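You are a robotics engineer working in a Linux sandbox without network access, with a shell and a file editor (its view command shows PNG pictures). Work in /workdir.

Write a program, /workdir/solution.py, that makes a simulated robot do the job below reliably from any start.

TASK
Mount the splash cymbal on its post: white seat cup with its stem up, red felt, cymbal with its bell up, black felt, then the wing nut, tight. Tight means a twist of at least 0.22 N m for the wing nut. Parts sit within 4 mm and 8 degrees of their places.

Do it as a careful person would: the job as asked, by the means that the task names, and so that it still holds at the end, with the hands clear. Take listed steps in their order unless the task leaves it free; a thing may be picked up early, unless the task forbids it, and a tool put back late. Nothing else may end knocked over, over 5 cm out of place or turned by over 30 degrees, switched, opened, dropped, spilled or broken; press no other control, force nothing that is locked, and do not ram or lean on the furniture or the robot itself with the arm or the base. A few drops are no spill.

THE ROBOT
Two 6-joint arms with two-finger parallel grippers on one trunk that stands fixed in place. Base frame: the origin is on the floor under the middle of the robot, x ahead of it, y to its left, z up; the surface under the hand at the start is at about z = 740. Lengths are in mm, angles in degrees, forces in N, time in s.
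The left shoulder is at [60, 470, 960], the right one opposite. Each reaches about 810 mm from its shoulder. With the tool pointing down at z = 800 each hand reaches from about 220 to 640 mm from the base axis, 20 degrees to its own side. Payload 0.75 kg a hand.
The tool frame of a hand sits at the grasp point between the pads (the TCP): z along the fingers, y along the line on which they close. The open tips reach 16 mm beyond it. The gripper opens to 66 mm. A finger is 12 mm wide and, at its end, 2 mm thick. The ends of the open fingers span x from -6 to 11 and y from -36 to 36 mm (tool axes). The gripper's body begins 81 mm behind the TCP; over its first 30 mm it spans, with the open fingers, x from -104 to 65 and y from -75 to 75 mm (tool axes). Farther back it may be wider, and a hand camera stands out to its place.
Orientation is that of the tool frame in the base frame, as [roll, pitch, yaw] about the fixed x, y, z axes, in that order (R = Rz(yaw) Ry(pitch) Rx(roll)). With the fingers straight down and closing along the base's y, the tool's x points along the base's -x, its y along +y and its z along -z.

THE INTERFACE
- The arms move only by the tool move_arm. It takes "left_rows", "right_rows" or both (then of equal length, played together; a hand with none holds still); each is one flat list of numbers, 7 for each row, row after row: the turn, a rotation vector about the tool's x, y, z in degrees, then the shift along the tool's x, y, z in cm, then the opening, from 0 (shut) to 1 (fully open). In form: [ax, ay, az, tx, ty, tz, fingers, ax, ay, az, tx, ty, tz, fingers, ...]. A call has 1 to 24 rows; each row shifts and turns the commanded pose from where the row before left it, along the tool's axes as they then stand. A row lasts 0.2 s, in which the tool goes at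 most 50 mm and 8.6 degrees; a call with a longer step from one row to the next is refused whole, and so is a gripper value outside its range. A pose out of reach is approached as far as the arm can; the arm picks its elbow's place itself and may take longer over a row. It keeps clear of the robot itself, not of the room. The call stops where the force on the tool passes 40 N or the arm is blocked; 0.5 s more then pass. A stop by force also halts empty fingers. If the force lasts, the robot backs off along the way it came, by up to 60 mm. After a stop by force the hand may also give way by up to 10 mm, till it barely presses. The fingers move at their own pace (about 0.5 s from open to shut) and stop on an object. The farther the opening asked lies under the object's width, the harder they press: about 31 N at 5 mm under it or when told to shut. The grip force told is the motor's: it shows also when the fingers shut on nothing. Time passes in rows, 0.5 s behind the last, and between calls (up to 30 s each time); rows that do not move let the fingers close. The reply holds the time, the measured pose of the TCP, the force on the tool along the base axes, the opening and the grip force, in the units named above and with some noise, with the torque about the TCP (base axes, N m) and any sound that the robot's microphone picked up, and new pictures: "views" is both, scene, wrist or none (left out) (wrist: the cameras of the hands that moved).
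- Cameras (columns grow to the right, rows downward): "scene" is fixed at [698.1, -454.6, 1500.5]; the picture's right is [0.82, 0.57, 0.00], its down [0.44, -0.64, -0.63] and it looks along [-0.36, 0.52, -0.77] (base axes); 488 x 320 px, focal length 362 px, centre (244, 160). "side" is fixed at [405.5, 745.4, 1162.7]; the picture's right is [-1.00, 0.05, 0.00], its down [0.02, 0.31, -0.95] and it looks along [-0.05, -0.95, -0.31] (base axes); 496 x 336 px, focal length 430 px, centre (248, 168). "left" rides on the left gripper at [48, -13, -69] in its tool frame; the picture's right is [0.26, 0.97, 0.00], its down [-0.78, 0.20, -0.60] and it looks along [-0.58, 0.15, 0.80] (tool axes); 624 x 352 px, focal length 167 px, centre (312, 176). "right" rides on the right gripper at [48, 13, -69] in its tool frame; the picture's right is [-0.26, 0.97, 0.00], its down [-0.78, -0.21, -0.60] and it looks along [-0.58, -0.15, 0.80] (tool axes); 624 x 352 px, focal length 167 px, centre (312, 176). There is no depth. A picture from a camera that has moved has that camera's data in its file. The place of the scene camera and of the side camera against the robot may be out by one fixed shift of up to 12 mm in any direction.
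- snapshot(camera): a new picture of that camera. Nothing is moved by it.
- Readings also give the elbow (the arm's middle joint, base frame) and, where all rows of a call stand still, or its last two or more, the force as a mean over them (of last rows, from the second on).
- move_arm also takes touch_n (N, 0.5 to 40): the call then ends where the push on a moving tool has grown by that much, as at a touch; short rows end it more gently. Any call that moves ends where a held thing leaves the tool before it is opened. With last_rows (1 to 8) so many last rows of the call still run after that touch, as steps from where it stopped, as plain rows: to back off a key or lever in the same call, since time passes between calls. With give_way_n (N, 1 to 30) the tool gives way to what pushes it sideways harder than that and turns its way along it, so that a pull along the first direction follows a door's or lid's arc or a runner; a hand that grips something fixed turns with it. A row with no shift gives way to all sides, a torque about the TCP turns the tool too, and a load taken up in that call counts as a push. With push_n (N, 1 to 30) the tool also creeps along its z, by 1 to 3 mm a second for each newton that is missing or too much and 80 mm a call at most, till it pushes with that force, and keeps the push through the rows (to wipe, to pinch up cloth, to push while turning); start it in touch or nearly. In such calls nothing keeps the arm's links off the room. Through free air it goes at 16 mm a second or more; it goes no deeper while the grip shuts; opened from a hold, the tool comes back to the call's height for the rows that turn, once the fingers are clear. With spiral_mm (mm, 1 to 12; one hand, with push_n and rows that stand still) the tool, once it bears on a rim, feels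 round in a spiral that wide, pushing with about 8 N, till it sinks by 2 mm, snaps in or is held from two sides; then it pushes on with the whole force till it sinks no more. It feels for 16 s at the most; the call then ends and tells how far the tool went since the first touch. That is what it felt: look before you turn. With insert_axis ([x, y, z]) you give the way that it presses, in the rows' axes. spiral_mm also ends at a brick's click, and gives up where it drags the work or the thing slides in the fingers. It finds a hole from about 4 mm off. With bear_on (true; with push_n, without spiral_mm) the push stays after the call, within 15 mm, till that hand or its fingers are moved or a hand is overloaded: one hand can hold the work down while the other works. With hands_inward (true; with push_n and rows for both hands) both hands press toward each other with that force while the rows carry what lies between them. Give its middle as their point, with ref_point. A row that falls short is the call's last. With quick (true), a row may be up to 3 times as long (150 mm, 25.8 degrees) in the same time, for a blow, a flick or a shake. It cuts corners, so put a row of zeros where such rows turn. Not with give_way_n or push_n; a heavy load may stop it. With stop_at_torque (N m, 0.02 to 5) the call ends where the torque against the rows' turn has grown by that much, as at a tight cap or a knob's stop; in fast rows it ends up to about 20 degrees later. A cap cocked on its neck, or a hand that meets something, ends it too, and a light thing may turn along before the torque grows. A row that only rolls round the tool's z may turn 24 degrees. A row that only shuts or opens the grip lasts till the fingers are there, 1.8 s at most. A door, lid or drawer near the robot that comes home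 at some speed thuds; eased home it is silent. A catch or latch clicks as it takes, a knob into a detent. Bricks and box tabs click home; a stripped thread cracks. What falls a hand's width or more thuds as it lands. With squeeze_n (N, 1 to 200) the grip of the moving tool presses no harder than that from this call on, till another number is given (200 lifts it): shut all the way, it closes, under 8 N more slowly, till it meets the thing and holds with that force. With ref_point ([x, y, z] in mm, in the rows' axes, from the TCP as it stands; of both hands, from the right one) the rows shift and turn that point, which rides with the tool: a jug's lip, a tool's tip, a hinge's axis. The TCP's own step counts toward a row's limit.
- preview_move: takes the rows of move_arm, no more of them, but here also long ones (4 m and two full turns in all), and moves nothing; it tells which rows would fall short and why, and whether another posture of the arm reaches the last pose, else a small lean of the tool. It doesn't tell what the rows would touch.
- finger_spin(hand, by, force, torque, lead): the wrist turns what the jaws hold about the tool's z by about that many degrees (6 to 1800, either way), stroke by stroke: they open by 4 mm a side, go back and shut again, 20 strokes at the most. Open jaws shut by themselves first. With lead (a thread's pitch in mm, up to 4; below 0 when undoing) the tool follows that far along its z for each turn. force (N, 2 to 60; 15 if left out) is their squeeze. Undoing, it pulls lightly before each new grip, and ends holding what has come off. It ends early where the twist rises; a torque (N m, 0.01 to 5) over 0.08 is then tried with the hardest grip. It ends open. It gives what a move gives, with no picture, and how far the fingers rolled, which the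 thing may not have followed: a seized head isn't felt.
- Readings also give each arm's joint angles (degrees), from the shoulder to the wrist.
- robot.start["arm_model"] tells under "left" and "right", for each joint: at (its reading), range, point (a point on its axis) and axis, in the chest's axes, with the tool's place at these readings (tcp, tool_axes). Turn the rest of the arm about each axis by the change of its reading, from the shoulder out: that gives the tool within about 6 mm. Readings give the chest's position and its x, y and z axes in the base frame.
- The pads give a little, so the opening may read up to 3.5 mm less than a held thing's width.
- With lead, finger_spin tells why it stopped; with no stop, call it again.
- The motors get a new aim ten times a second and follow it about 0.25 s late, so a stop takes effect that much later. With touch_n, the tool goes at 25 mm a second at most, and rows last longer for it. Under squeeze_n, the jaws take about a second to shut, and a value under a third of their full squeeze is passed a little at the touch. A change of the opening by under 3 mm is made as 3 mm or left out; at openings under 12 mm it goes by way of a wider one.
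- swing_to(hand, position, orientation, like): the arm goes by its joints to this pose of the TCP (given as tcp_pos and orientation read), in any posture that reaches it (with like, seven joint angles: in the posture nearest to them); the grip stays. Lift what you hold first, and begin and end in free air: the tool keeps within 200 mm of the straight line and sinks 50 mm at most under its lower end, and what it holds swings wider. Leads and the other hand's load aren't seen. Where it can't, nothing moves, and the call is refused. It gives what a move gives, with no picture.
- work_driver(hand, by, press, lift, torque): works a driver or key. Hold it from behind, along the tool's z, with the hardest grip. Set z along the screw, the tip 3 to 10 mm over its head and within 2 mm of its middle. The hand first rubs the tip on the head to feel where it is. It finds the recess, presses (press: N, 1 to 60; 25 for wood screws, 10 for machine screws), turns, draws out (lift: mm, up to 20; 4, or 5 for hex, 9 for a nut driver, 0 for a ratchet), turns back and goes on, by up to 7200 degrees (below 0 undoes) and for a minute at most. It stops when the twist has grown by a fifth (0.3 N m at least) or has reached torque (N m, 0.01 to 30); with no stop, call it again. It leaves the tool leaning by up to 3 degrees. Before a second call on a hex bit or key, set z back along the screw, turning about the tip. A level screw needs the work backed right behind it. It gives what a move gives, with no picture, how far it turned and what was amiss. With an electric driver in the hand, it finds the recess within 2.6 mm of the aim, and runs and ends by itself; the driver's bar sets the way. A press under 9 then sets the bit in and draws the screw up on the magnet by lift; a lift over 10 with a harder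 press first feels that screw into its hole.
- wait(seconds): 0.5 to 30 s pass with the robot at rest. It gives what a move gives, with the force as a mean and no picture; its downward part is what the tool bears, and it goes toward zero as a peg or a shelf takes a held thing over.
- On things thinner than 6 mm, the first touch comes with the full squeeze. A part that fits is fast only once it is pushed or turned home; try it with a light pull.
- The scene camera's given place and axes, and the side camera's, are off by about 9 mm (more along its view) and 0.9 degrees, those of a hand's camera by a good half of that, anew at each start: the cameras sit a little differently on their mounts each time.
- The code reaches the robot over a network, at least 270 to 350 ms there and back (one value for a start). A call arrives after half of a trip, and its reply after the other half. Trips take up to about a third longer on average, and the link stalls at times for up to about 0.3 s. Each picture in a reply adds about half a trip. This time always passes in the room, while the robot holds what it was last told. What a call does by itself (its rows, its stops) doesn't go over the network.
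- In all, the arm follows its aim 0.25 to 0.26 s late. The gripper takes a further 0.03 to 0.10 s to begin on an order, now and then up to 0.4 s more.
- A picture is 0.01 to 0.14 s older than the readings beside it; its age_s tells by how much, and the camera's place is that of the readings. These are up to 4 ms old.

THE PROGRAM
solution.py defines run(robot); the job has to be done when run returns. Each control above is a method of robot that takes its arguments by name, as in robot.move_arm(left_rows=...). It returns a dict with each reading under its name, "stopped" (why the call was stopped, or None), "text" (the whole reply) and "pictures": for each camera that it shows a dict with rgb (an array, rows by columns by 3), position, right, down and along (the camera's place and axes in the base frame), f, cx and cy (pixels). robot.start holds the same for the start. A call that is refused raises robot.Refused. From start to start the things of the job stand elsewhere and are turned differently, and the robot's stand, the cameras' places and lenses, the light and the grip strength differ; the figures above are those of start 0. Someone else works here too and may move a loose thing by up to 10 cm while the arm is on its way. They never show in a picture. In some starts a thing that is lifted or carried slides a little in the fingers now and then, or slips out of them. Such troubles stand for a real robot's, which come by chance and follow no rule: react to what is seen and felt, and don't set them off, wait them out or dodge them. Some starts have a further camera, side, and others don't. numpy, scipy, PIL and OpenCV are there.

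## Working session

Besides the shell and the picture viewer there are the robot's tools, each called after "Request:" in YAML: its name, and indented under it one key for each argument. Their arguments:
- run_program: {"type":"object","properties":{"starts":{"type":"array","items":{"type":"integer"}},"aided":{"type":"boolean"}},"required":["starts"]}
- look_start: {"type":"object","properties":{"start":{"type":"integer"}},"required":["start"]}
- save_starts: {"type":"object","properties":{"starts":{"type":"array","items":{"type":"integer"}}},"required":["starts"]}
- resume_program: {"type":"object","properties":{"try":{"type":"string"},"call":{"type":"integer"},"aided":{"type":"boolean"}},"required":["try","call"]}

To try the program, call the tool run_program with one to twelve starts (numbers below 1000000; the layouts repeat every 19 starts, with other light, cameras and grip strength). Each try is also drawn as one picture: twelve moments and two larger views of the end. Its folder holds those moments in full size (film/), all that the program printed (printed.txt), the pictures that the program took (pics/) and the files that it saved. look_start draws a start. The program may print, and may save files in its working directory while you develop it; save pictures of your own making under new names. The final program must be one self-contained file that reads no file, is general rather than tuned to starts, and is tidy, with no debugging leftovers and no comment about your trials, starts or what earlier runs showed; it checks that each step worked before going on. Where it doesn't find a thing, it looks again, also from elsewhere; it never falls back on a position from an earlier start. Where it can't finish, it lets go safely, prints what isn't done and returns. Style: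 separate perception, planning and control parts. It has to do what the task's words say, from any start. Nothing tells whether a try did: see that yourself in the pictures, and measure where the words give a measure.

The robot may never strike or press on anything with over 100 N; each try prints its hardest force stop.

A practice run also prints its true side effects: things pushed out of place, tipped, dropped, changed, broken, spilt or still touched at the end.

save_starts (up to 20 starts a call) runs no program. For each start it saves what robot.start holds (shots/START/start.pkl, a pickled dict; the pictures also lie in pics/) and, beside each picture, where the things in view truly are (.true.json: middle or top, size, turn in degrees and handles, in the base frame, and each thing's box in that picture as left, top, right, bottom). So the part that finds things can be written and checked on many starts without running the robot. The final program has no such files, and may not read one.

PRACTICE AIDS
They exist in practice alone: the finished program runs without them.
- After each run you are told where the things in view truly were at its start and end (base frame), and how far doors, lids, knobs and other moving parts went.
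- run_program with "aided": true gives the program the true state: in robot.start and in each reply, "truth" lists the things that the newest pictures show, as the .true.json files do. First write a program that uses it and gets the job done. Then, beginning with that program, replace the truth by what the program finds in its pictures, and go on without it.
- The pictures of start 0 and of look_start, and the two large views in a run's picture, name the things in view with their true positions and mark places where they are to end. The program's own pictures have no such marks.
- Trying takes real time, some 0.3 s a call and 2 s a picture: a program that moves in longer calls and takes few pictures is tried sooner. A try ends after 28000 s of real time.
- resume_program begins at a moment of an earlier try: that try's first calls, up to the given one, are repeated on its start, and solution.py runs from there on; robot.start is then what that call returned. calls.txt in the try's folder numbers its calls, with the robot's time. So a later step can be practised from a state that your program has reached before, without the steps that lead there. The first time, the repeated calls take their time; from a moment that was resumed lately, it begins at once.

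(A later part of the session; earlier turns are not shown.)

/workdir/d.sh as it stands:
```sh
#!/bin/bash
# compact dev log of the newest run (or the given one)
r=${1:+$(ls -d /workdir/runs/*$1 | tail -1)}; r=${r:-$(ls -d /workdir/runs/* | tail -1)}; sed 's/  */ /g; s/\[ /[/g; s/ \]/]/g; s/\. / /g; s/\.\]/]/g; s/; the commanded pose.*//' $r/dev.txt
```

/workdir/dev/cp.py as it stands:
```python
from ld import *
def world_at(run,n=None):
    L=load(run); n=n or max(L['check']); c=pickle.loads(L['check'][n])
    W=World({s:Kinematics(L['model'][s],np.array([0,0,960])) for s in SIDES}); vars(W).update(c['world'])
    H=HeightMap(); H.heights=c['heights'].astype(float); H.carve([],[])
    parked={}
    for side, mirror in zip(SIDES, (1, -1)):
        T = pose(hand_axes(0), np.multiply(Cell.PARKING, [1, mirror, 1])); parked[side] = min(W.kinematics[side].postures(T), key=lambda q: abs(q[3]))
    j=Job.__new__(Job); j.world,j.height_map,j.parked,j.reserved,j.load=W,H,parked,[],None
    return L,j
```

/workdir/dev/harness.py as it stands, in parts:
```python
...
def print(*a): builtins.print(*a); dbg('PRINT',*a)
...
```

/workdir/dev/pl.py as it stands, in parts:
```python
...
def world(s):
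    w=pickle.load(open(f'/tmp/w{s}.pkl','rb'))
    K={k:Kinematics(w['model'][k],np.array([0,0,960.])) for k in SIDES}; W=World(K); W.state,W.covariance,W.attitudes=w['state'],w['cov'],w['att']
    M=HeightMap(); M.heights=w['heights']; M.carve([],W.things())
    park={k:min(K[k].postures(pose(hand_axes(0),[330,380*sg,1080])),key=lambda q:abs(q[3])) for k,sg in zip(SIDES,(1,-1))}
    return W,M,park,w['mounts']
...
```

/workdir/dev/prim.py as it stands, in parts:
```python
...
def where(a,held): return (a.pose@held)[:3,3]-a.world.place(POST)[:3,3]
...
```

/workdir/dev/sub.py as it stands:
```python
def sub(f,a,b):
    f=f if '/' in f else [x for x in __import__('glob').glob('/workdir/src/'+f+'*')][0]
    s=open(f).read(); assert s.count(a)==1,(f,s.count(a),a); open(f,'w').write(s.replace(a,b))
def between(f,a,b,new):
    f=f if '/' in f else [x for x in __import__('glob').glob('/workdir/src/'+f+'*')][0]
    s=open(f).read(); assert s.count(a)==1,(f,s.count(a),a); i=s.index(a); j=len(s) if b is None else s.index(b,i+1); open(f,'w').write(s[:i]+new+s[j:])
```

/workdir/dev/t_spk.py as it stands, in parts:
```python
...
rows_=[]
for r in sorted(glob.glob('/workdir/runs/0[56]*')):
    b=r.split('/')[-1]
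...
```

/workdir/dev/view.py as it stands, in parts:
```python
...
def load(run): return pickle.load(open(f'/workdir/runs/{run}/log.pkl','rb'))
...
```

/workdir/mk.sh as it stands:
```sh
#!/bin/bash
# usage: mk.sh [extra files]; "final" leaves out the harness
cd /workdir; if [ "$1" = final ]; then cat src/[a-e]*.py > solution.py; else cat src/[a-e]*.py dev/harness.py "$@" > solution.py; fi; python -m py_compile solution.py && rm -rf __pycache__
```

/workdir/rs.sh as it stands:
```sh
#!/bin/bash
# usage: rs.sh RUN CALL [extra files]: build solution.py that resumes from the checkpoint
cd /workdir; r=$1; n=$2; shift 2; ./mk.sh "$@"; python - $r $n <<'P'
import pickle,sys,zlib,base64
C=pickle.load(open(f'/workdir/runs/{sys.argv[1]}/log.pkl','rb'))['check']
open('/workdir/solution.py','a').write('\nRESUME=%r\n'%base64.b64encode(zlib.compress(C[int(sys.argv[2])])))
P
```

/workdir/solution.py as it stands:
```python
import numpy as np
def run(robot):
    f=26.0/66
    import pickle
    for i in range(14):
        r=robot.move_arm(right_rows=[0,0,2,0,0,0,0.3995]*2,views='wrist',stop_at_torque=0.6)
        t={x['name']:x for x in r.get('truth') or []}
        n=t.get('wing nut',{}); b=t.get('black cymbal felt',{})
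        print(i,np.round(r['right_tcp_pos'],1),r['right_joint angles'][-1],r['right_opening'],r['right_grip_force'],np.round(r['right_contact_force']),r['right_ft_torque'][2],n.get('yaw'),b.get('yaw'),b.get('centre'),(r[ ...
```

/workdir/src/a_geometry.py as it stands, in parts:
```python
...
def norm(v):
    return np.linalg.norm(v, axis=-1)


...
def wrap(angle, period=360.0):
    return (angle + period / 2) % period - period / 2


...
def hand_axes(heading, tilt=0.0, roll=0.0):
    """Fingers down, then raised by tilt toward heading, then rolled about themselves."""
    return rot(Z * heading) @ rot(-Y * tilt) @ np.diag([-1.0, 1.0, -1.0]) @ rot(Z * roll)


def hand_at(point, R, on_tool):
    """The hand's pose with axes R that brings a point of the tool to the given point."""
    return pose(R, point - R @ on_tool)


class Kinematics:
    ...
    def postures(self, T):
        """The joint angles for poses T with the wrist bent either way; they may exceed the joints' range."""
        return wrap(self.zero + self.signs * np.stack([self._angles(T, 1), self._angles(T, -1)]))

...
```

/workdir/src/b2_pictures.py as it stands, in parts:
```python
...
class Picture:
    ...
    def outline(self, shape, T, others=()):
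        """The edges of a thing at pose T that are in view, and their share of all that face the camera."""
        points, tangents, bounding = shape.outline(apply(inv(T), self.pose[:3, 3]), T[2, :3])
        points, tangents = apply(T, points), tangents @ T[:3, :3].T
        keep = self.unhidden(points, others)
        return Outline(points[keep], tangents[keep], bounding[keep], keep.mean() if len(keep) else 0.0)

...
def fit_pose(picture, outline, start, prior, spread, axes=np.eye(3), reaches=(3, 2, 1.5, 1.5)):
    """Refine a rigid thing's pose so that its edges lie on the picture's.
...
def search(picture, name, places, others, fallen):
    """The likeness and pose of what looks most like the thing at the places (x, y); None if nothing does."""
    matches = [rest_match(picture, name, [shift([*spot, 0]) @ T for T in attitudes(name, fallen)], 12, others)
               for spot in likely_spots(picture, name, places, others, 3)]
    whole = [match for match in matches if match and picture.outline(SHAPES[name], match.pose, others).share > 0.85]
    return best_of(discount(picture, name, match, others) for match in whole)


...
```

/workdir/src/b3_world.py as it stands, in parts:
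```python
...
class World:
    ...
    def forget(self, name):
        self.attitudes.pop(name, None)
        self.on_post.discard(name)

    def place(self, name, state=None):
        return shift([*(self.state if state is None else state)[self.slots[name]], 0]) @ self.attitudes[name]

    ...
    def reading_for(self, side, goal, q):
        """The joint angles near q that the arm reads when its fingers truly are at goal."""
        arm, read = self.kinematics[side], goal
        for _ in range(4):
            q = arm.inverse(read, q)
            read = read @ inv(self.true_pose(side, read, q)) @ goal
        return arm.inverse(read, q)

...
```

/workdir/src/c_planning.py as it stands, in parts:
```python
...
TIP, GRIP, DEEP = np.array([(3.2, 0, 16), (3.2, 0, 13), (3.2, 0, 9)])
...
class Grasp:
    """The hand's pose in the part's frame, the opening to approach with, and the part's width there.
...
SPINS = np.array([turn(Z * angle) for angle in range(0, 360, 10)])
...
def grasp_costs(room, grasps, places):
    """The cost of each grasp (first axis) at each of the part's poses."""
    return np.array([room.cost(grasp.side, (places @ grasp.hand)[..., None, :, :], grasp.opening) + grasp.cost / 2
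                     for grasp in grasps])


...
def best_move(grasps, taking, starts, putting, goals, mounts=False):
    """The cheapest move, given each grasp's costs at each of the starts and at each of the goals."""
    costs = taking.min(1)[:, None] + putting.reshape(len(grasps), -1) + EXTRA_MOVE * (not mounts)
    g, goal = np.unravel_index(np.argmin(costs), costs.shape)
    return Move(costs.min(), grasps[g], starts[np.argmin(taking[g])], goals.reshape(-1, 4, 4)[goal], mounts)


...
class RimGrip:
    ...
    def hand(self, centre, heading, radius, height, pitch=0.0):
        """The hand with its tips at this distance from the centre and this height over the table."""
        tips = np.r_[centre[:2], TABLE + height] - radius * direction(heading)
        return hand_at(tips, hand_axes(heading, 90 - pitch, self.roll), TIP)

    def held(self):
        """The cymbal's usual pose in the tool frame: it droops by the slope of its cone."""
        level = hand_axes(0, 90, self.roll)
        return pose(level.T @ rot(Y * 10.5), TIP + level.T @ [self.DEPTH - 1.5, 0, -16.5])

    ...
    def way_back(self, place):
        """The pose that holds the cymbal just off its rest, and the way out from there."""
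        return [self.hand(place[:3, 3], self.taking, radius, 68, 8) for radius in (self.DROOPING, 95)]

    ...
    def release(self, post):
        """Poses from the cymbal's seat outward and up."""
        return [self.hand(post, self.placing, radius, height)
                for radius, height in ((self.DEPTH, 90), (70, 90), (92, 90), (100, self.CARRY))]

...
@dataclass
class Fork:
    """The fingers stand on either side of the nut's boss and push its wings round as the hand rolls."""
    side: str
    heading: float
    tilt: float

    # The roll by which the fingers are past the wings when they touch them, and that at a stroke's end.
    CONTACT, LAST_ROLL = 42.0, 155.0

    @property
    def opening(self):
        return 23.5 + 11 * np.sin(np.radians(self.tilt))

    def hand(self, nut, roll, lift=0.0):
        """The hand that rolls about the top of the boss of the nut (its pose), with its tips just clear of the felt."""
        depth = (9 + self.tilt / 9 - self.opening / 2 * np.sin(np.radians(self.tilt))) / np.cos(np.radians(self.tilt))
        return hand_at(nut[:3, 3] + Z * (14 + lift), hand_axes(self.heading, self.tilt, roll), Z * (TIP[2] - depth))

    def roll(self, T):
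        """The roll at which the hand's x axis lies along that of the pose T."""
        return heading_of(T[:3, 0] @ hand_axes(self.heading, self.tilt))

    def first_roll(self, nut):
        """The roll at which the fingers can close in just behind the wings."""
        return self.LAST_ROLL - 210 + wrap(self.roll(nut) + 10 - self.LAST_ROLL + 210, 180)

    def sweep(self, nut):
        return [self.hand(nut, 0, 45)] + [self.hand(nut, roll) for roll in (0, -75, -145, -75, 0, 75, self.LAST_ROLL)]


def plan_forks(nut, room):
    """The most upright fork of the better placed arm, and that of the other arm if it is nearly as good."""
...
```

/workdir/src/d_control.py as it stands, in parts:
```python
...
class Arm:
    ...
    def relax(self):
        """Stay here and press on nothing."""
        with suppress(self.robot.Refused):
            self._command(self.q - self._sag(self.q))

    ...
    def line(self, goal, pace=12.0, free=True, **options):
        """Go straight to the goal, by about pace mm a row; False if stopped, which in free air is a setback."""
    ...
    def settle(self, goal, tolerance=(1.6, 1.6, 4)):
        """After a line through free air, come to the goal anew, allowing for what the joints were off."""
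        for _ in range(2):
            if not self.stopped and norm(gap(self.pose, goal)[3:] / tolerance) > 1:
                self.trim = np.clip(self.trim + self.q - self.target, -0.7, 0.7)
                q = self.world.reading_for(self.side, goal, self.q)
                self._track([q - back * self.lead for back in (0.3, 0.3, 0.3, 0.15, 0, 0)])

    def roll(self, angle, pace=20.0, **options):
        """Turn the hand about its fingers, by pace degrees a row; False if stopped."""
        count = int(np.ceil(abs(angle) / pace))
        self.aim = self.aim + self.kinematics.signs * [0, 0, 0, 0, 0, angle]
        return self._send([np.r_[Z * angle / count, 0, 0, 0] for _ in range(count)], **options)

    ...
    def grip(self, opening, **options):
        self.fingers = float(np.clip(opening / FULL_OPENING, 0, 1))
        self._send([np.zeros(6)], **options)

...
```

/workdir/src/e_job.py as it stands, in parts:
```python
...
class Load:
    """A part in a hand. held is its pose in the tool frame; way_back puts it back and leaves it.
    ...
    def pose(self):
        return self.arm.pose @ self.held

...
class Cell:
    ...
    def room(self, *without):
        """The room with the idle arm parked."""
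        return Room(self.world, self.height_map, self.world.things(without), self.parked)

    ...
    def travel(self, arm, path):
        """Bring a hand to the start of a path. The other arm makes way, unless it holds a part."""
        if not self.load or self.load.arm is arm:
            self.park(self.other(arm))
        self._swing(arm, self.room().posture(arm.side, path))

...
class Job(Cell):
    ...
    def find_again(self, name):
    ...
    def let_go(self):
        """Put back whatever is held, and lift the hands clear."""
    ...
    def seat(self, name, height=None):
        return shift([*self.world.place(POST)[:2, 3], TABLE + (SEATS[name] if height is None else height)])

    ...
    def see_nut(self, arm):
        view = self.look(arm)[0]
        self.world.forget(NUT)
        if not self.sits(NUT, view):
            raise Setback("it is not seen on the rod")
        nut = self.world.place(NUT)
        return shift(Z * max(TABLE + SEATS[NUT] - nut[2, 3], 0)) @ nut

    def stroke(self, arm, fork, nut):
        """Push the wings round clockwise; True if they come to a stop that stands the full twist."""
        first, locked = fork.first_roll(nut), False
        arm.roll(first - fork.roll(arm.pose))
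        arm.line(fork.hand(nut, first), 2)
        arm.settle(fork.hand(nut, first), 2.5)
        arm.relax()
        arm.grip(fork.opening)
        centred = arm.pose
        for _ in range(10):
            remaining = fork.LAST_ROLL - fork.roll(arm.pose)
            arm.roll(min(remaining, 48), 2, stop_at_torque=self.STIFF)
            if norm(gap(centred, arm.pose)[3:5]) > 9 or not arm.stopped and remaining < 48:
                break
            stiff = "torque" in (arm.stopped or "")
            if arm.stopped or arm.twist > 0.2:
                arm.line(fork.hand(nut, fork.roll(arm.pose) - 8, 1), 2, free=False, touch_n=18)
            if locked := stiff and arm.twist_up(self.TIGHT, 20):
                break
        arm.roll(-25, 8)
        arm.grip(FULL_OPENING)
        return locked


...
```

```bash
cd /workdir && python - <<'E'
import sys; sys.path.insert(0,'dev')
from sub import *
between('c','    def hand(self, nut, roll, lift=0.0):','    def roll(self, T):','''    def hand(self, nut, roll, lift=0.0):
        """The hand that rolls about the top of the boss of the nut (its pose), with its tips clear of the felt."""
        tilt = np.radians(self.tilt)
        depth = (14 - self.CLEARANCE - (self.opening / 2 + 3) * np.sin(tilt)) / np.cos(tilt)
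        return hand_at(nut[:3, 3] + Z * (14 + lift), hand_axes(self.heading, self.tilt, roll), Z * (TIP[2] - depth))

''')
sub('c','''    CONTACT, LAST_ROLL = 42.0, 155.0
''','''    CONTACT, LAST_ROLL = 42.0, 155.0
    CLEARANCE = 5.0
''')
sub('e','''            if arm.stopped or arm.twist > 0.2:
                arm.line(fork.hand(nut, fork.roll(arm.pose) - 8, 1), 2, free=False, touch_n=18)
''','''            if arm.stopped or arm.twist > 0.2 or gap(fork.hand(nut, 0), arm.pose)[5] < -2.5:
                arm.line(fork.hand(nut, fork.roll(arm.pose) - 8, 1), 2, free=False, touch_n=18)
                arm.relax()
''')
E
cat > dev/x_stress.py <<'E'
# dev: tighten, undo, tighten ... ; counts the stops
CYCLES=[]
_fasten=Job.fasten
def _undo(j,n=3):
    nut=j.world.place(NUT); fork=plan_forks(nut,j.room(NUT,POST,CUP,RED,BLACK))[0]; arm=j.arms[fork.side]
    keep=Fork.CLEARANCE; Fork.CLEARANCE=5.0
    if norm(arm.pose[:3,3]-nut[:3,3])>60: j.let_go(); j.travel(arm,fork.sweep(nut))
    for k in range(n):
        nut=j.see_nut(arm); first=60+wrap(fork.roll(nut)-10-60,180)
        arm.roll(first-fork.roll(arm.pose)); arm.line(fork.hand(nut,first),2); arm.settle(fork.hand(nut,first),2.5); arm.relax(); arm.grip(fork.opening)
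        for _ in range(8):
            rem=fork.roll(arm.pose)+80
            if rem<5: break
            if not arm.roll(-min(rem,60),4): arm.line(fork.hand(nut,fork.roll(arm.pose)+8,1),2,free=False,touch_n=18); arm.relax()
        arm.roll(25,8); arm.grip(66)
    Fork.CLEARANCE=keep
def fasten(j,name):
    import re
    out=[]
    for c in CYCLES:
        Fork.CLEARANCE=c; n0=len(_S['r'].calls); dbg('CYCLE',c)
        try: ok=_fasten(j,name)
        except (Setback,Deadlock) as e: ok=str(e)[:30]; j.let_go(); j.last_at[NUT]=j.seat(NUT)[:3,3]; j.world.forget(NUT); j.find_again(NUT)
        st=[(r.get('stopped') or '') for _,_,r in _S['r'].calls[n0:]]; n1=len(_S['r'].calls); dbg('UNDO')
        _undo(j)
        su=[(r.get('stopped') or '') for _,_,r in _S['r'].calls[n1:]]
        F=lambda st:','.join(re.search(r'at (\d+) N',s).group(1) for s in st if 'limit' in s)
        out.append(f"{c}:{'' if ok is True else ok} {len(st)}c L{sum('left the' in s for s in st)} F[{F(st)}]"+(f" undoF[{F(su)}]" if F(su) else ''))
    builtins.print(' | '.join(out))
    return True
Job.fasten=fasten
E
./d.sh 068_start123 | grep -E "STEP turn"; ./d.sh 068_start144 | grep -E "STEP turn|PLAN forks"; echo "CYCLES=[5,-1]*6" > dev/x_cy.py; ./rs.sh 068_start123 $(./d.sh 068_start123 | grep -E "STEP turn" | head -1 | sed 's/#//; s/ .*//') dev/x_stress.py dev/x_cy.py
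```

```text
#274 STEP turn 
#254 STEP turn 
#254 PLAN forks [('right', 33, 43), ('left', 35, -43)]
```

Request:
resume_program:
  try: "068_start123"
  call: 274
  aided: true

```text
start 123: the program ran to its end; ended at 3839 s after 1420 calls; force stops 0; side effects: none; picture: runs/070_start123/film.png
truly, at the start (base frame, mm): seat cup middle [475.0, -286.0, 756.0], turned -122.0 degrees; red cymbal felt middle [363.0, -40.0, 746.0], turned 60.0 degrees; splash cymbal middle [436.0, 119.0, 794.0], turned -103.0 degrees; black cymbal felt middle [424.0, -46.0, 746.0], turned 175.0 degrees; wing nut middle [469.0, -144.0, 750.0], turned -148.0 degrees; cymbal rest middle [436.0, 119.0, 775.0], turned -103.0 degrees; amplifier leaflet middle [696.0, 170.0, 873.0], turned 90.0 degrees
truly, at the end (base frame, mm): seat cup middle [511.0, -50.0, 826.0], turned -11.0 degrees; red cymbal felt middle [511.0, -49.0, 824.0], turned 99.0 degrees; splash cymbal middle [511.0, -50.0, 822.0], turned -110.0 degrees; black cymbal felt middle [511.0, -51.0, 837.0], turned -91.0 degrees; wing nut middle [510.0, -50.0, 857.0], turned -112.0 degrees; brass base plate middle [450.0, -465.0, 761.0], turned -90.0 degrees; white spacer middle [430.0, -605.0, 747.0], turned -90.0 degrees; pickup cover middle [555.0, -465.0, 748.0], turned -93.0 degrees
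5: 241c L2 F[] | -1: 52c L0 F[] | 5: 108c L2 F[] | -1: 48c L1 F[] | 5: 60c L2 F[] | -1: 55c L1 F[] | 5: 108c L2 F[] | -1: 50c L3 F[] | 5: 110c L1 F[] | -1: 35c L2 F[] | 5: 90c L2 F[] | -1: 49c L2 F[]
```

```bash
cd /workdir && ./d.sh 070_start123 | awk '/CYCLE/{p=1} /UNDO/{p=0} p' | grep -E "CYCLE|stroke" | sed -n '17,50p' | cut -c1-230
```

```text
#547 CYCLE -1
#563 stroke r False from -23 25:0.04 73:0.05 121:0.04 155:0.03 off [-1.7 4.4 5]
#577 stroke r False from -55 -8:0.04 41:0.02 88:0.05 136:0.07 155:0.06 off [0.5 6.2 12]
#598 stroke r True from -50 -3:0.08 45:0.07 93:0.14 141:0.06 152:0.04! 146:0.03 148:-0.00 150:0.08 152:0.06 152:0.77 off [-1.4 2.8 0.3]
#631 CYCLE 5
#646 stroke r False from -16 32:-0.01 80:-0.00 128:0.08 155:0.04 off [-1.5 0.4 7]
#658 stroke r False from -61 -13:0.06 35:0.01 83:0.04 130:0.11 155:0.02 off [-2 0.7 2.2]
#670 stroke r False from -62 -14:0.04 34:0.09 81:0.08 130:0.08 155:0.12 off [-1.9 1.7 3.6]
#719 stroke r False from -65 -21:0.63! -26:0.02 -24:0.11 -22:0.06 -20:0.16 -18:0.13 -16:0.19 -14:0.01 -12:-0.01! -10:0.03 -9:0.16 40:0.01 88:0.04 98:-0.01! 92:-0.03 94:0.00 96:-0.04 97:0.03 99:0.17 100:0.31 101:0.49 104:0.44 105:0
#738 stroke r True from -95 -54:0.24! -61:0.03 -59:0.08 -57:0.02 -55:0.12 -53:0.24 -52:0.32 -50:0.42 -49:0.57 -48:0.89 off [-2.2 4.9 6.8]
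#772 CYCLE -1
#787 stroke r False from -22 25:0.03 73:0.08 121:0.08 155:0.05 off [-1.3 2.7 3.2]
#819 stroke r True from -55 -8:0.03 40:0.08 54:0.07! 48:-0.00 50:-0.00 51:0.06 53:0.06 55:0.10 57:0.05 59:0.17 60:0.21 63:0.16 65:0.12 69:0.12! 64:0.02 65:0.02 67:0.15 69:0.14 70:0.37 71:0.55 72:0.89 off [0.3 -1.7 2.4]
#855 CYCLE 5
#872 stroke r False from -16 32:0.05 80:0.06 128:0.09 155:0.06 off [-0.8 1.7 -0.7]
#885 stroke r False from -59 -12:0.08 36:0.07 84:0.04 132:0.09 155:0.19 off [-1.2 2.8 1.6]
#914 stroke r True from -61 -14:0.03 34:0.09 45:-0.04! 38:0.05 40:0.04 42:0.01 44:0.11 45:0.35 48:0.07 50:0.16 51:0.35 54:0.02 56:0.13 57:0.31! 56:0.20 57:0.40 58:0.63 59:0.94 off [1.8 0.8 -0.7]
#949 CYCLE -1
#964 stroke r False from -17 30:0.03 78:0.08 126:0.08 155:0.06 off [-1.3 2.1 2.4]
#976 stroke r False from -56 -9:0.09 39:0.05 87:0.06 135:0.11 155:0.08 off [-3.4 2.4 2.1]
#985 stroke r False from -58 -11:-0.00 37:0.04 off [0.1 0.3 3.5]
#1003 stroke r True from 1 49:0.06 62:0.04! 56:0.02 58:0.02 59:0.10 61:0.15 62:0.36 63:0.64 63:1.04 off [-0.5 -2.1 2.3]
#1038 CYCLE 5
#1053 stroke r False from -18 29:0.07 77:0.07 125:0.10 155:0.06 off [-2.5 0.7 2.9]
#1078 stroke r False from -61 -13:0.08 35:0.02 83:0.08 130:0.12 150:-0.01! 145:-0.02 146:-0.01 148:0.03 150:0.01 152:0.00 154:-0.01 156:0.01 158:0.02 161:0.02 162:0.11 156:-0.04 off [-1.6 -1.8 -3.5]
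#1127 stroke r False from -53 -5:0.07 43:0.03 63:-0.03! 56:0.02 58:0.05 60:-0.02 62:0.05 64:0.08 65:0.20 66:0.48 69:0.38 72:0.06! 74:0.05 84:0.01! 78:-0.01 80:-0.04 82:0.03 84:0.02 86:0.22 88:0.13 89:0.13 92:0.07 94:0.07 95:0.27 9
#1145 stroke r True from -85 -44:0.13! -51:0.05 -49:0.05 -47:0.06 -45:0.02 -44:0.26 -43:0.46 -42:0.75 off [-2.7 5 6.8]
#1183 CYCLE -1
#1199 stroke r False from -23 25:0.06 73:0.09 121:0.05 155:0.06 off [-3.4 4.4 1.7]
#1214 stroke r False from -61 -13:0.09 35:0.02 83:0.06 118:0.00! 154:0.12 off [-2.3 0.9 1.6]
#1232 stroke r True from -58 -9:-0.02 39:0.01 56:0.26! 55:0.17 57:0.29 57:0.58 58:0.81 off [-2.7 -3.9 3.7]
#1268 CYCLE 5
#1283 stroke r False from -23 24:0.01 72:0.05 120:0.06 155:0.03 off [-1.3 1.2 0.5]
#1295 stroke r False from -57 -9:0.03 39:0.06 87:0.07 135:0.05 155:0.07 off [-2.3 1.2 3.5]
```

```bash
cd /workdir && echo "CYCLES=[2]+[-6]*9" > dev/x_cy.py; ./rs.sh 068_start123 274 dev/x_stress.py dev/x_cy.py
```

```text
(no output)
```

Request:
resume_program:
  try: "068_start123"
  call: 274
  aided: true

```text
start 123: the program ran to its end; ended at 3910 s after 1404 calls; force stops 3, the hardest at 65 N; side effects: none; picture: runs/071_start123/film.png
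truly, at the start (base frame, mm): seat cup middle [475.0, -286.0, 756.0], turned -122.0 degrees; red cymbal felt middle [363.0, -40.0, 746.0], turned 60.0 degrees; splash cymbal middle [436.0, 119.0, 794.0], turned -103.0 degrees; black cymbal felt middle [424.0, -46.0, 746.0], turned 175.0 degrees; wing nut middle [469.0, -144.0, 750.0], turned -148.0 degrees; cymbal rest middle [436.0, 119.0, 775.0], turned -103.0 degrees; amplifier leaflet middle [696.0, 170.0, 873.0], turned 90.0 degrees
truly, at the end (base frame, mm): splash cymbal middle [510.0, -51.0, 822.0], turned 70.0 degrees; black cymbal felt middle [510.0, -51.0, 837.0], turned 151.0 degrees; wing nut middle [510.0, -50.0, 857.0], turned -111.0 degrees; brass base plate middle [450.0, -465.0, 761.0], turned -90.0 degrees; white spacer middle [430.0, -605.0, 747.0], turned -90.0 degrees; pickup cover middle [555.0, -465.0, 748.0], turned -93.0 degrees
2: 221c L4 F[] | -6: 131c L7 F[] | -6: 52c L4 F[] | -6: 46c L3 F[] | -6: 57c L2 F[] | -6: 69c L1 F[] | -6: 73c L3 F[41] | -6: 283c L12 F[40,65] | -6: 79c L3 F[] | -6: 52c L4 F[]
```

```bash
cd /workdir && cd dev && sed -i "s#glob.glob('/workdir/runs/0\[56\]\*')#glob.glob('/workdir/runs/'+sys.argv[1]+'*')#" t_spk.py && OMP_NUM_THREADS=1 python t_spk.py '07[01]' && cat > t_spk2.py <<'E'
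import pickle,numpy as np,collections
R=pickle.load(open('/tmp/spk.pkl','rb'))
def table(key,bins,name,rs):
    print(name)
    for a,b in zip(bins,bins[1:]):
        s=[x for x in rs if a<=key(x)<b]
        print('  ',a,b,len(s),dict(collections.Counter('F' if x[3].startswith('F') else x[3] for x in s)))
rolls=[x for x in R if x[2]=='roll']
table(lambda x:x[5],[90,100,102,104,106,108,110,112,130],'low tip',rolls)
table(lambda x:x[5],[90,100,102,104,106,108,110,112,130],'low tip, other calls',[x for x in R if x[2]!='roll'])
E
python t_spk2.py
```

```text
071_start123 1058 line F40 nut 104.0 tips 100.0 105.8 off [-4.2  2.9] tilt 10 q6 -92 tw 0.07 op 28 moved [-0.9 -1.4 -0.3]
low tip
   90 100 82 {'': 59, 'left': 9, 'T': 14}
   100 102 22 {'': 19, 'left': 3}
   102 104 39 {'': 29, 'T': 7, 'left': 3}
   104 106 45 {'T': 8, '': 34, 'left': 3}
   106 108 39 {'T': 11, '': 27, 'left': 1}
   108 110 44 {'': 34, 'T': 8, 'left': 2}
   110 112 63 {'': 55, 'T': 7, 'left': 1}
   112 130 120 {'': 114, 'T': 5, 'left': 1}
low tip, other calls
   90 100 200 {'': 193, 'touch': 4, 'left': 2, 'F': 1}
   100 102 82 {'': 79, 'left': 3}
   102 104 190 {'': 183, 'left': 5, 'touch': 2}
   104 106 249 {'': 239, 'left': 7, 'touch': 3}
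   106 108 241 {'': 233, 'left': 7, 'touch': 1}
   108 110 276 {'': 261, 'left': 14, 'touch': 1}
   110 112 201 {'': 199, 'left': 2}
   112 130 305 {'': 302, 'left': 3}
```

```bash
cd /workdir && sed -i 's/    CLEARANCE = 5.0/    CLEARANCE = 2.5/' src/c_planning.py && ./mk.sh final && python - <<'E'
import ast,re,collections
s=open('/workdir/solution.py').read()
for i,l in enumerate(s.split('\n'),1):
    if len(l)>120: print('LONG',i,len(l),l.strip()[:200])
t=ast.parse(s); words=collections.Counter(re.findall(r'[A-Za-z_]\w*',s))
for n in ast.walk(t):
    names=[]
    if isinstance(n,(ast.FunctionDef,ast.ClassDef)): names=[n.name]
    elif isinstance(n,(ast.Import,ast.ImportFrom)): names=[a.asname or a.name for a in n.names]
    elif isinstance(n,ast.Name) and isinstance(n.ctx,ast.Store): names=[n.id]
    elif isinstance(n,ast.Attribute) and isinstance(n.ctx,ast.Store): names=[n.attr]
    for x in names:
        if words[x]<2: print('UNUSED',x)
    if isinstance(n,ast.FunctionDef):
        used={m.id for b in n.body for m in ast.walk(b) if isinstance(m,ast.Name) and isinstance(m.ctx,ast.Load)}
        for a in n.args.args:
            if a.arg not in used and a.arg!='self': print('UNUSED ARG',n.name,a.arg)
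        for m in {m.id for b in n.body for m in ast.walk(b) if isinstance(m,ast.Name) and isinstance(m.ctx,ast.Store)}-used-{'_'}: print('UNUSED VAR',n.name,m)
print(len(s.split('\n')),'lines'); print(re.findall(r'open\(|truth|pickle|dbg',s))
E
sed -n 1,40p src/a_geometry.py; grep -n "#" src/b3_world.py src/c_planning.py src/a_geometry.py | grep -v "====" | cut -c1-170
```

```text
LONG 660 129 fits = [fit_pose(bare, lambda T: bare.outline(shape, T, others), start, expected, [2, 8, 2, 3, 0.7, 3], axes, (5, 3, 2, 1.5))
LONG 927 124 self.distances = np.where(free, distance_transform_edt(free) - 0.5, 0.5 - distance_transform_edt(~free)) * self.CELL
LONG 1150 121 return Grasp(side, hand_at(point, into_part @ hand_axes(heading, tilt, roll), on_tool), opening, width, cost)
LONG 1162 126 return [Grasp(side, inv(place) @ hand_at(foot + Z * (6 + tilt / 20), hand_axes(heading, tilt), GRIP), opening, 14, 20, 28)
LONG 1208 121 moves.append(best_move(tops, grasp_costs(at_last, tops, starts) + overhang, starts, on_post, seat @ SPINS, True))
LONG 1975 127 self.load = Load(CYMBAL, arm, Grasp(grip.side, inv(grip.held()), grip.RELEASE, 1.0), grip.held(), grip.way_back(place))
LONG 2000 121 room.postures[arm.side] = [arm.q] + [self.world.reading_for(arm.side, T, arm.q) for T in grip.release(seat)[::2]]
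2095 lines
[]
"""Mount a splash cymbal on its post: seat cup, red felt, cymbal, black felt, wing nut.

Parts of this file, in order: geometry, perception, planning, control, the job.
Lengths are in mm and angles in degrees; a pose is a 4 x 4 matrix.
"""
from collections import namedtuple
from contextlib import suppress
from copy import copy
from dataclasses import dataclass
from functools import cached_property
from itertools import product

import cv2
import numpy as np
from scipy.ndimage import distance_transform_edt
from scipy.spatial import ConvexHull
from scipy.spatial.transform import Rotation

# ======================================================================================
# Geometry
# ======================================================================================

X, Y, Z = np.eye(3)
SIDES = ("left", "right")
TABLE = 740.0
FULL_OPENING = 66.0


def norm(v):
    return np.linalg.norm(v, axis=-1)


def unit(v):
    v = np.asarray(v, float)
    return v / (norm(v)[..., None] + 1e-12)


def wrap(angle, period=360.0):
    return (angle + period / 2) % period - period / 2

src/b3_world.py:4:# Perception: where the hands and the things truly are
src/b3_world.py:7:# The least likeness at which a thing counts as recognised, on the table and on the post.
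src/b3_world.py:34:    # ---- the things
src/b3_world.py:94:        # The few edges of an upturned nut fit a nut in any attitude fairly well.
src/b3_world.py:97:    # ---- the arms
src/b3_world.py:133:    # ---- learning from pictures
src/b3_world.py:219:# Perception: the room over the table
src/c_planning.py:4:# Planning: room for the hand, and the cost of its poses
src/c_planning.py:7:# Points between the pads in the tool frame: at their ends, where they grip small parts, and deeper.
src/c_planning.py:160:# Planning: how to take a part and where to put it
src/c_planning.py:310:# Planning: the cymbal, and the strokes on the nut
src/c_planning.py:323:    # The tips' distance from the hole at the pinch, and once the cymbal hangs from them.
src/c_planning.py:391:    # The roll by which the fingers are past the wings when they touch them, and that at a stroke's end.
src/a_geometry.py:20:# Geometry
```

```bash
cd /workdir && sed -n '925,928p;1149,1151p;1160,1164p;1206,1209p' solution.py; python - <<'E'
import sys; sys.path.insert(0,'dev')
from sub import *
sub('b2','''    fits = [fit_pose(bare, lambda T: bare.outline(shape, T, others), start, expected, [2, 8, 2, 3, 0.7, 3], axes, (5, 3, 2, 1.5))
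            for start''','''    outline = lambda T: bare.outline(shape, T, others)
    fits = [fit_pose(bare, outline, start, expected, [2, 8, 2, 3, 0.7, 3], axes, (5, 3, 2, 1.5))
            for start''')
sub('c','''        self.distances = np.where(free, distance_transform_edt(free) - 0.5, 0.5 - distance_transform_edt(~free)) * self.CELL
''' if 'self.distances = np.where(free' in open('src/c_planning.py').read() else 'class Fork:','class Fork:' if 'self.distances = np.where(free' not in open('src/c_planning.py').read() else '''        cells = np.where(free, distance_transform_edt(free) - 0.5, 0.5 - distance_transform_edt(~free))
        self.distances = cells * self.CELL
''')
if 'self.distances = np.where(free' in open('src/b3_world.py').read():
    sub('b3','''        self.distances = np.where(free, distance_transform_edt(free) - 0.5, 0.5 - distance_transform_edt(~free)) * self.CELL
''','''        cells = np.where(free, distance_transform_edt(free) - 0.5, 0.5 - distance_transform_edt(~free))
        self.distances = cells * self.CELL
''')
sub('e','''        self.load = Load(CYMBAL, arm, Grasp(grip.side, inv(grip.held()), grip.RELEASE, 1.0), grip.held(), grip.way_back(place))
''','''        grasp = Grasp(grip.side, inv(grip.held()), grip.RELEASE, 1.0)
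        self.load = Load(CYMBAL, arm, grasp, grip.held(), grip.way_back(place))
''')
sub('e','''        room.postures[arm.side] = [arm.q] + [self.world.reading_for(arm.side, T, arm.q) for T in grip.release(seat)[::2]]
''','''        way_out = [self.world.reading_for(arm.side, T, arm.q) for T in grip.release(seat)[::2]]
        room.postures[arm.side] = [arm.q, *way_out]
''')
E
```

```text
        levels = np.arange(1, self.TALL / self.CELL + 12) * self.CELL
        free = levels > self.heights[..., None]
        self.distances = np.where(free, distance_transform_edt(free) - 0.5, 0.5 - distance_transform_edt(~free)) * self.CELL

        def grasp(heading, point, on_tool, opening, width, cost):
            return Grasp(side, hand_at(point, into_part @ hand_axes(heading, tilt, roll), on_tool), opening, width, cost)

    """Grasps from all round at a part's foot on the table; they just fetch it out of a tight spot."""
    opening = max(2 * shape.radius, shape.height + 16) + 8
    return [Grasp(side, inv(place) @ hand_at(foot + Z * (6 + tilt / 20), hand_axes(heading, tilt), GRIP), opening, 14, 20, 28)
            for side, heading, tilt in product(SIDES, range(0, 360, 6), (0, 15, 30, 42, 50, 54, 57))]

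        starts = place @ SPINS[::stride]
        overhang = penalty(spare.clearance(SIDES[0], place[:3, 3] + 20 * Z) - shape.radius, 2, 10)
        moves.append(best_move(tops, grasp_costs(at_last, tops, starts) + overhang, starts, on_post, seat @ SPINS, True))
        if moves[0].cost < EXTRA_MOVE + 2:
```

```bash
cd /workdir && python - <<'E'
import sys; sys.path.insert(0,'dev')
from sub import *
sub('c','''            return Grasp(side, hand_at(point, into_part @ hand_axes(heading, tilt, roll), on_tool), opening, width, cost)
''','''            hand = hand_at(point, into_part @ hand_axes(heading, tilt, roll), on_tool)
            return Grasp(side, hand, opening, width, cost)
''')
sub('c','''    return [Grasp(side, inv(place) @ hand_at(foot + Z * (6 + tilt / 20), hand_axes(heading, tilt), GRIP), opening, 14, 20, 28)
''','''    hand = lambda heading, tilt: hand_at(foot + Z * (6 + tilt / 20), hand_axes(heading, tilt), GRIP)
    return [Grasp(side, inv(place) @ hand(heading, tilt), opening, 14, 20, 28)
''')
sub('c','''        moves.append(best_move(tops, grasp_costs(at_last, tops, starts) + overhang, starts, on_post, seat @ SPINS, True))
''','''        taking = grasp_costs(at_last, tops, starts) + overhang
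        moves.append(best_move(tops, taking, starts, on_post, seat @ SPINS, True))
''')
E
grep -n "taking" src/c_planning.py | cut -c1-140; ./mk.sh final; awk 'length>120' solution.py; cp solution.py dev/final_v1.py.txt
```

```text
252:def best_move(grasps, taking, starts, putting, goals, mounts=False):
254:    costs = taking.min(1)[:, None] + putting.reshape(len(grasps), -1) + EXTRA_MOVE * (not mounts)
256:    return Move(costs.min(), grasps[g], starts[np.argmin(taking[g])], goals.reshape(-1, 4, 4)[goal], mounts)
272:        taking = grasp_costs(at_last, tops, starts) + overhang
273:        moves.append(best_move(tops, taking, starts, on_post, seat @ SPINS, True))
321:    taking: float
343:        return [self.hand(place[:3, 3], self.taking, radius, rim + height, self.PITCH)
348:        return [self.hand(place[:3, 3], self.taking, radius, 68, 8) for radius in (self.DROOPING, 95)]
351:        ends = (self.hand(place[:3, 3], self.taking, self.DROOPING, self.CARRY),
365:        middles = [place[:3, 3] - radius * direction(self.taking) for radius in (110, 160, 210)]
376:        taking = at_rest.cost(side, np.array([grip.approach(place) for grip in grips]), RimGrip.OPENING)
378:        for i, j in product(np.argsort(taking)[:6], np.argsort(placing)[:6]):
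380:            grip.cost = (taking[i] + placing[j] + room.strain(side, np.array(grip.whole_way(place, post))).min()
382:                         + abs(wrap(grip.taking - grip.placing)) / 90)
```

Request:
run_program:
  starts: [200,201,202,203,204,205,206,207,208,209]

```text
start 200: the program ran to its end; ended at 1025 s after 438 calls; force stops 0; side effects: none; picture: runs/072_start200/film.png
truly, at the start (base frame, mm): seat cup middle [475.0, -29.0, 756.0], turned -168.0 degrees; red cymbal felt middle [437.0, -123.0, 746.0], turned 44.0 degrees; splash cymbal middle [386.0, 237.0, 794.0], turned -105.0 degrees; black cymbal felt middle [518.0, -149.0, 746.0], turned -63.0 degrees; wing nut middle [357.0, -26.0, 750.0], turned 26.0 degrees; cymbal rest middle [386.0, 237.0, 775.0], turned -105.0 degrees; brass base plate middle [450.0, -365.0, 761.0], turned -90.0 degrees; pickup cover middle [555.0, -365.0, 748.0], turned -93.0 degrees
truly, at the end (base frame, mm): seat cup middle [510.0, 50.0, 826.0], turned -129.0 degrees; red cymbal felt middle [510.0, 50.0, 824.0], turned 87.0 degrees; splash cymbal middle [509.0, 51.0, 822.0], turned -120.0 degrees; black cymbal felt middle [510.0, 50.0, 838.0], turned -22.0 degrees; wing nut middle [510.0, 50.0, 856.0], turned -58.0 degrees; white spacer middle [430.0, -505.0, 747.0], turned -90.0 degrees; brass base plate middle [450.0, -365.0, 761.0], turned -90.0 degrees; cymbal rest middle [386.0, 238.0, 775.0], turned -105.0 degrees; pickup cover middle [555.0, -365.0, 748.0], turned -93.0 degrees

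start 201: the program ran to its end; ended at 1144 s after 497 calls; force stops 0; side effects: none; picture: runs/072_start201/film.png
truly, at the start (base frame, mm): seat cup middle [425.0, -221.0, 756.0], turned 179.0 degrees; red cymbal felt middle [416.0, -61.0, 746.0], turned -175.0 degrees; splash cymbal middle [538.0, 202.0, 794.0], turned -84.0 degrees; black cymbal felt middle [429.0, -151.0, 746.0], turned -163.0 degrees; wing nut middle [494.0, 73.0, 750.0], turned -152.0 degrees; cymbal rest middle [538.0, 202.0, 775.0], turned -84.0 degrees
truly, at the end (base frame, mm): seat cup middle [561.0, 0.0, 826.0], turned -77.0 degrees; red cymbal felt middle [561.0, 0.0, 824.0], turned -82.0 degrees; splash cymbal middle [560.0, 0.0, 822.0], turned -84.0 degrees; black cymbal felt middle [561.0, 0.0, 837.0], turned -46.0 degrees; wing nut middle [560.0, 0.0, 856.0], turned 50.0 degrees; brass base plate middle [500.0, -415.0, 761.0], turned -90.0 degrees; white spacer middle [480.0, -555.0, 747.0], turned -90.0 degrees

start 202: the program ran to its end; ended at 1084 s after 507 calls; force stops 0; side effects: none; picture: runs/072_start202/film.png
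truly, at the start (base frame, mm): seat cup middle [477.0, 91.0, 756.0], turned -12.0 degrees; red cymbal felt middle [575.0, 138.0, 746.0], turned -35.0 degrees; splash cymbal middle [352.0, 319.0, 794.0], turned -8.0 degrees; black cymbal felt middle [384.0, 3.0, 746.0], turned -98.0 degrees; wing nut middle [554.0, 238.0, 750.0], turned 116.0 degrees; cymbal rest middle [352.0, 319.0, 775.0], turned -8.0 degrees; amplifier leaflet middle [443.0, 542.0, 873.0], turned 135.0 degrees
truly, at the end (base frame, mm): seat cup middle [466.0, 254.0, 826.0], turned -7.0 degrees; red cymbal felt middle [466.0, 254.0, 824.0], turned 15.0 degrees; splash cymbal middle [465.0, 254.0, 822.0], turned -43.0 degrees; black cymbal felt middle [466.0, 254.0, 837.0], turned 179.0 degrees; wing nut middle [467.0, 255.0, 856.0], turned -68.0 degrees; amplifier leaflet middle [443.0, 542.0, 873.0], turned 135.0 degrees; cymbal rest middle [352.0, 319.0, 775.0], turned -8.0 degrees
wing nut: stopped in row 5 (right hand): the held thing left the tool; the commanded pose is now the measured one; trying again
red felt: stopped in row 5 (left hand): the held thing left the tool; the commanded pose is now the measured one; trying again

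start 203: the program ran to its end; ended at 1117 s after 480 calls; force stops 0; side effects: none; picture: runs/072_start203/film.png
truly, at the start (base frame, mm): seat cup middle [377.0, -6.0, 756.0], turned 104.0 degrees; red cymbal felt middle [506.0, -121.0, 746.0], turned 159.0 degrees; splash cymbal middle [427.0, 150.0, 794.0], turned -115.0 degrees; black cymbal felt middle [412.0, -193.0, 746.0], turned 36.0 degrees; wing nut middle [426.0, -77.0, 750.0], turned 175.0 degrees; cymbal rest middle [427.0, 150.0, 775.0], turned -115.0 degrees; brass base plate middle [450.0, -365.0, 761.0], turned -90.0 degrees; pickup cover middle [555.0, -365.0, 748.0], turned -93.0 degrees; pickup leaflet middle [724.0, -280.0, 873.0], turned -90.0 degrees; white spacer middle [430.0, -505.0, 747.0], turned -90.0 degrees
truly, at the end (base frame, mm): seat cup middle [510.0, 50.0, 826.0], turned 49.0 degrees; red cymbal felt middle [510.0, 50.0, 824.0], turned -165.0 degrees; splash cymbal middle [509.0, 50.0, 822.0], turned -146.0 degrees; black cymbal felt middle [510.0, 50.0, 837.0], turned 142.0 degrees; wing nut middle [510.0, 50.0, 856.0], turned 118.0 degrees; white spacer middle [430.0, -505.0, 747.0], turned -90.0 degrees; brass base plate middle [450.0, -365.0, 761.0], turned -90.0 degrees; pickup cover middle [555.0, -365.0, 748.0], turned -93.0 degrees
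wing nut: it is no longer where it was; trying again

start 204: the program ran to its end; ended at 2078 s after 882 calls; force stops 0; side effects: none; picture: runs/072_start204/film.png
truly, at the start (base frame, mm): seat cup middle [547.0, -143.0, 756.0], turned -152.0 degrees; red cymbal felt middle [534.0, 81.0, 746.0], turned -132.0 degrees; splash cymbal middle [421.0, 125.0, 794.0], turned -88.0 degrees; black cymbal felt middle [416.0, -120.0, 746.0], turned 125.0 degrees; wing nut middle [421.0, -209.0, 750.0], turned -53.0 degrees; cymbal rest middle [421.0, 125.0, 775.0], turned -88.0 degrees; amplifier leaflet middle [696.0, 170.0, 873.0], turned 90.0 degrees
truly, at the end (base frame, mm): seat cup middle [510.0, -50.0, 826.0], turned 164.0 degrees; red cymbal felt middle [511.0, -49.0, 824.0], turned -63.0 degrees; splash cymbal middle [511.0, -49.0, 822.0], turned -93.0 degrees; black cymbal felt middle [510.0, -49.0, 838.0], turned 160.0 degrees; wing nut middle [510.0, -50.0, 857.0], turned 153.0 degrees; brass base plate middle [450.0, -465.0, 761.0], turned -90.0 degrees; white spacer middle [430.0, -605.0, 747.0], turned -90.0 degrees; pickup cover middle [555.0, -465.0, 748.0], turned -93.0 degrees
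red felt: stopped in row 5 (left hand): the held thing left the tool; the commanded pose is now the measured one; trying again
red felt: it is no longer where it was; trying again

start 205: the program ran to its end; ended at 981 s after 468 calls; force stops 0; side effects: none; picture: runs/072_start205/film.png
truly, at the start (base frame, mm): seat cup middle [415.0, 145.0, 756.0], turned -88.0 degrees; red cymbal felt middle [431.0, 11.0, 746.0], turned 23.0 degrees; splash cymbal middle [469.0, 251.0, 794.0], turned -122.0 degrees; black cymbal felt middle [319.0, -160.0, 746.0], turned 13.0 degrees; wing nut middle [438.0, -69.0, 750.0], turned 33.0 degrees; cymbal rest middle [469.0, 251.0, 775.0], turned -122.0 degrees
truly, at the end (base frame, mm): seat cup middle [510.0, 49.0, 826.0], turned -138.0 degrees; red cymbal felt middle [509.0, 50.0, 824.0], turned 22.0 degrees; splash cymbal middle [510.0, 50.0, 822.0], turned -122.0 degrees; black cymbal felt middle [510.0, 50.0, 838.0], turned -46.0 degrees; wing nut middle [514.0, 44.0, 865.0], turned -50.0 degrees; white spacer middle [430.0, -505.0, 747.0], turned -90.0 degrees; brass base plate middle [450.0, -365.0, 761.0], turned -90.0 degrees; cymbal rest middle [469.0, 251.0, 775.0], turned -123.0 degrees; pickup cover middle [555.0, -365.0, 748.0], turned -93.0 degrees
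truly, parts that move: teal tape mailer tuck flap turns from 90 (shut) to 0 (open) degrees: -0 at the start, -0 to -0 on the way, -0 at the end; teal tape mailer right lid wing turns from 90 (shut) to 0 (open) degrees: 0 at the start, 0 to 0 on the way, 0 at the end
wing nut: it is not seen on the rod; trying again
Stopped: the wing nut was not found. Not done: wing nut not mounted, wing nut not tight.

start 206: the program ran to its end; ended at 540 s after 280 calls; force stops 0; side effects: none; picture: runs/072_start206/film.png
truly, at the start (base frame, mm): seat cup middle [363.0, 118.0, 756.0], turned 12.0 degrees; red cymbal felt middle [320.0, -216.0, 746.0], turned -152.0 degrees; splash cymbal middle [486.0, 177.0, 794.0], turned -91.0 degrees; black cymbal felt middle [371.0, -32.0, 746.0], turned 61.0 degrees; wing nut middle [497.0, -147.0, 750.0], turned 86.0 degrees; cymbal rest middle [486.0, 177.0, 775.0], turned -91.0 degrees; brass base plate middle [450.0, -415.0, 761.0], turned -90.0 degrees; pickup cover middle [555.0, -415.0, 748.0], turned -93.0 degrees
truly, at the end (base frame, mm): seat cup middle [412.0, 197.0, 756.0], turned 19.0 degrees; red cymbal felt middle [320.0, -216.0, 746.0], turned -152.0 degrees; splash cymbal middle [486.0, 177.0, 794.0], turned -91.0 degrees; black cymbal felt middle [371.0, -32.0, 746.0], turned 61.0 degrees; wing nut middle [310.0, -104.0, 753.0], turned -102.0 degrees; brass base plate middle [450.0, -415.0, 761.0], turned -90.0 degrees; white spacer middle [430.0, -555.0, 747.0], turned -90.0 degrees; pickup cover middle [555.0, -415.0, 748.0], turned -93.0 degrees
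seat cup: it is no longer where it was; trying again
seat cup: no way to take it is seen; trying again
seat cup: no way to take it is seen; trying again
seat cup: no way to take it is seen; trying again
seat cup: no way to take it is seen; trying again
seat cup: no way to take it is seen; trying again
seat cup: no way to take it is seen; trying again
seat cup: no way to take it is seen; trying again
seat cup: no way to take it is seen; trying again
seat cup: no way to take it is seen; trying again
Stopped: the seat cup could not be handled. Not done: seat cup not mounted, red felt not mounted, cymbal not mounted, black felt not mounted, wing nut not mounted, wing nut not tight.

start 207: the program ran to its end; ended at 1023 s after 451 calls; force stops 0; side effects: none; picture: runs/072_start207/film.png
truly, at the start (base frame, mm): seat cup middle [542.0, -27.0, 756.0], turned 106.0 degrees; red cymbal felt middle [414.0, -43.0, 746.0], turned -131.0 degrees; splash cymbal middle [468.0, 237.0, 794.0], turned -104.0 degrees; black cymbal felt middle [407.0, -183.0, 746.0], turned 85.0 degrees; wing nut middle [477.0, -61.0, 750.0], turned -106.0 degrees; cymbal rest middle [468.0, 237.0, 775.0], turned -104.0 degrees; brass base plate middle [450.0, -365.0, 761.0], turned -90.0 degrees
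truly, at the end (base frame, mm): seat cup middle [510.0, 50.0, 826.0], turned -80.0 degrees; red cymbal felt middle [511.0, 50.0, 824.0], turned 128.0 degrees; splash cymbal middle [511.0, 50.0, 822.0], turned 110.0 degrees; black cymbal felt middle [511.0, 50.0, 838.0], turned -4.0 degrees; wing nut middle [510.0, 50.0, 857.0], turned -67.0 degrees; white spacer middle [430.0, -505.0, 747.0], turned -90.0 degrees; brass base plate middle [450.0, -365.0, 761.0], turned -90.0 degrees; cymbal rest middle [468.0, 237.0, 775.0], turned -105.0 degrees; pickup cover middle [555.0, -365.0, 748.0], turned -93.0 degrees

start 208: the program ran to its end; ended at 1010 s after 444 calls; force stops 0; side effects: none; picture: runs/072_start208/film.png
truly, at the start (base frame, mm): seat cup middle [503.0, 135.0, 756.0], turned -179.0 degrees; red cymbal felt middle [396.0, -167.0, 746.0], turned -135.0 degrees; splash cymbal middle [452.0, 277.0, 794.0], turned -75.0 degrees; black cymbal felt middle [538.0, -53.0, 746.0], turned -135.0 degrees; wing nut middle [444.0, -71.0, 750.0], turned -139.0 degrees; cymbal rest middle [452.0, 277.0, 775.0], turned -75.0 degrees; brass base plate middle [450.0, -365.0, 761.0], turned -90.0 degrees; amplifier leaflet middle [696.0, 270.0, 873.0], turned 90.0 degrees; pickup cover middle [555.0, -365.0, 748.0], turned -93.0 degrees
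truly, at the end (base frame, mm): seat cup middle [510.0, 49.0, 826.0], turned -105.0 degrees; red cymbal felt middle [511.0, 49.0, 824.0], turned 6.0 degrees; splash cymbal middle [511.0, 49.0, 822.0], turned -75.0 degrees; black cymbal felt middle [510.0, 49.0, 838.0], turned -178.0 degrees; wing nut middle [510.0, 50.0, 857.0], turned 100.0 degrees; white spacer middle [430.0, -505.0, 747.0], turned -90.0 degrees; brass base plate middle [450.0, -365.0, 761.0], turned -90.0 degrees; cymbal rest middle [452.0, 277.0, 775.0], turned -75.0 degrees; pickup cover middle [555.0, -365.0, 748.0], turned -93.0 degrees

start 209: the program ran to its end; ended at 1057 s after 521 calls; force stops 0; side effects: none; picture: runs/072_start209/film.png
truly, at the start (base frame, mm): seat cup middle [368.0, -63.0, 756.0], turned -102.0 degrees; red cymbal felt middle [554.0, -227.0, 746.0], turned -51.0 degrees; splash cymbal middle [466.0, 162.0, 794.0], turned -100.0 degrees; black cymbal felt middle [462.0, -162.0, 746.0], turned 18.0 degrees; wing nut middle [621.0, -115.0, 750.0], turned -157.0 degrees; cymbal rest middle [466.0, 162.0, 775.0], turned -100.0 degrees; cream pickup coil middle [425.0, -905.0, 747.0], turned -87.0 degrees; black pickup coil middle [483.0, -905.0, 747.0], turned -92.0 degrees; amplifier leaflet middle [696.0, 170.0, 873.0], turned 90.0 degrees
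truly, at the end (base frame, mm): seat cup middle [509.0, -50.0, 826.0], turned -69.0 degrees; red cymbal felt middle [509.0, -50.0, 824.0], turned -16.0 degrees; splash cymbal middle [508.0, -50.0, 822.0], turned -100.0 degrees; black cymbal felt middle [510.0, -51.0, 838.0], turned 8.0 degrees; wing nut middle [507.0, -33.0, 854.0], turned -153.0 degrees; brass base plate middle [450.0, -465.0, 761.0], turned -90.0 degrees; white spacer middle [430.0, -605.0, 747.0], turned -90.0 degrees; pickup cover middle [555.0, -465.0, 748.0], turned -93.0 degrees
seat cup: it is no longer where it was; trying again
Stopped: the wing nut was not found. Not done: wing nut not mounted, wing nut not tight.
```

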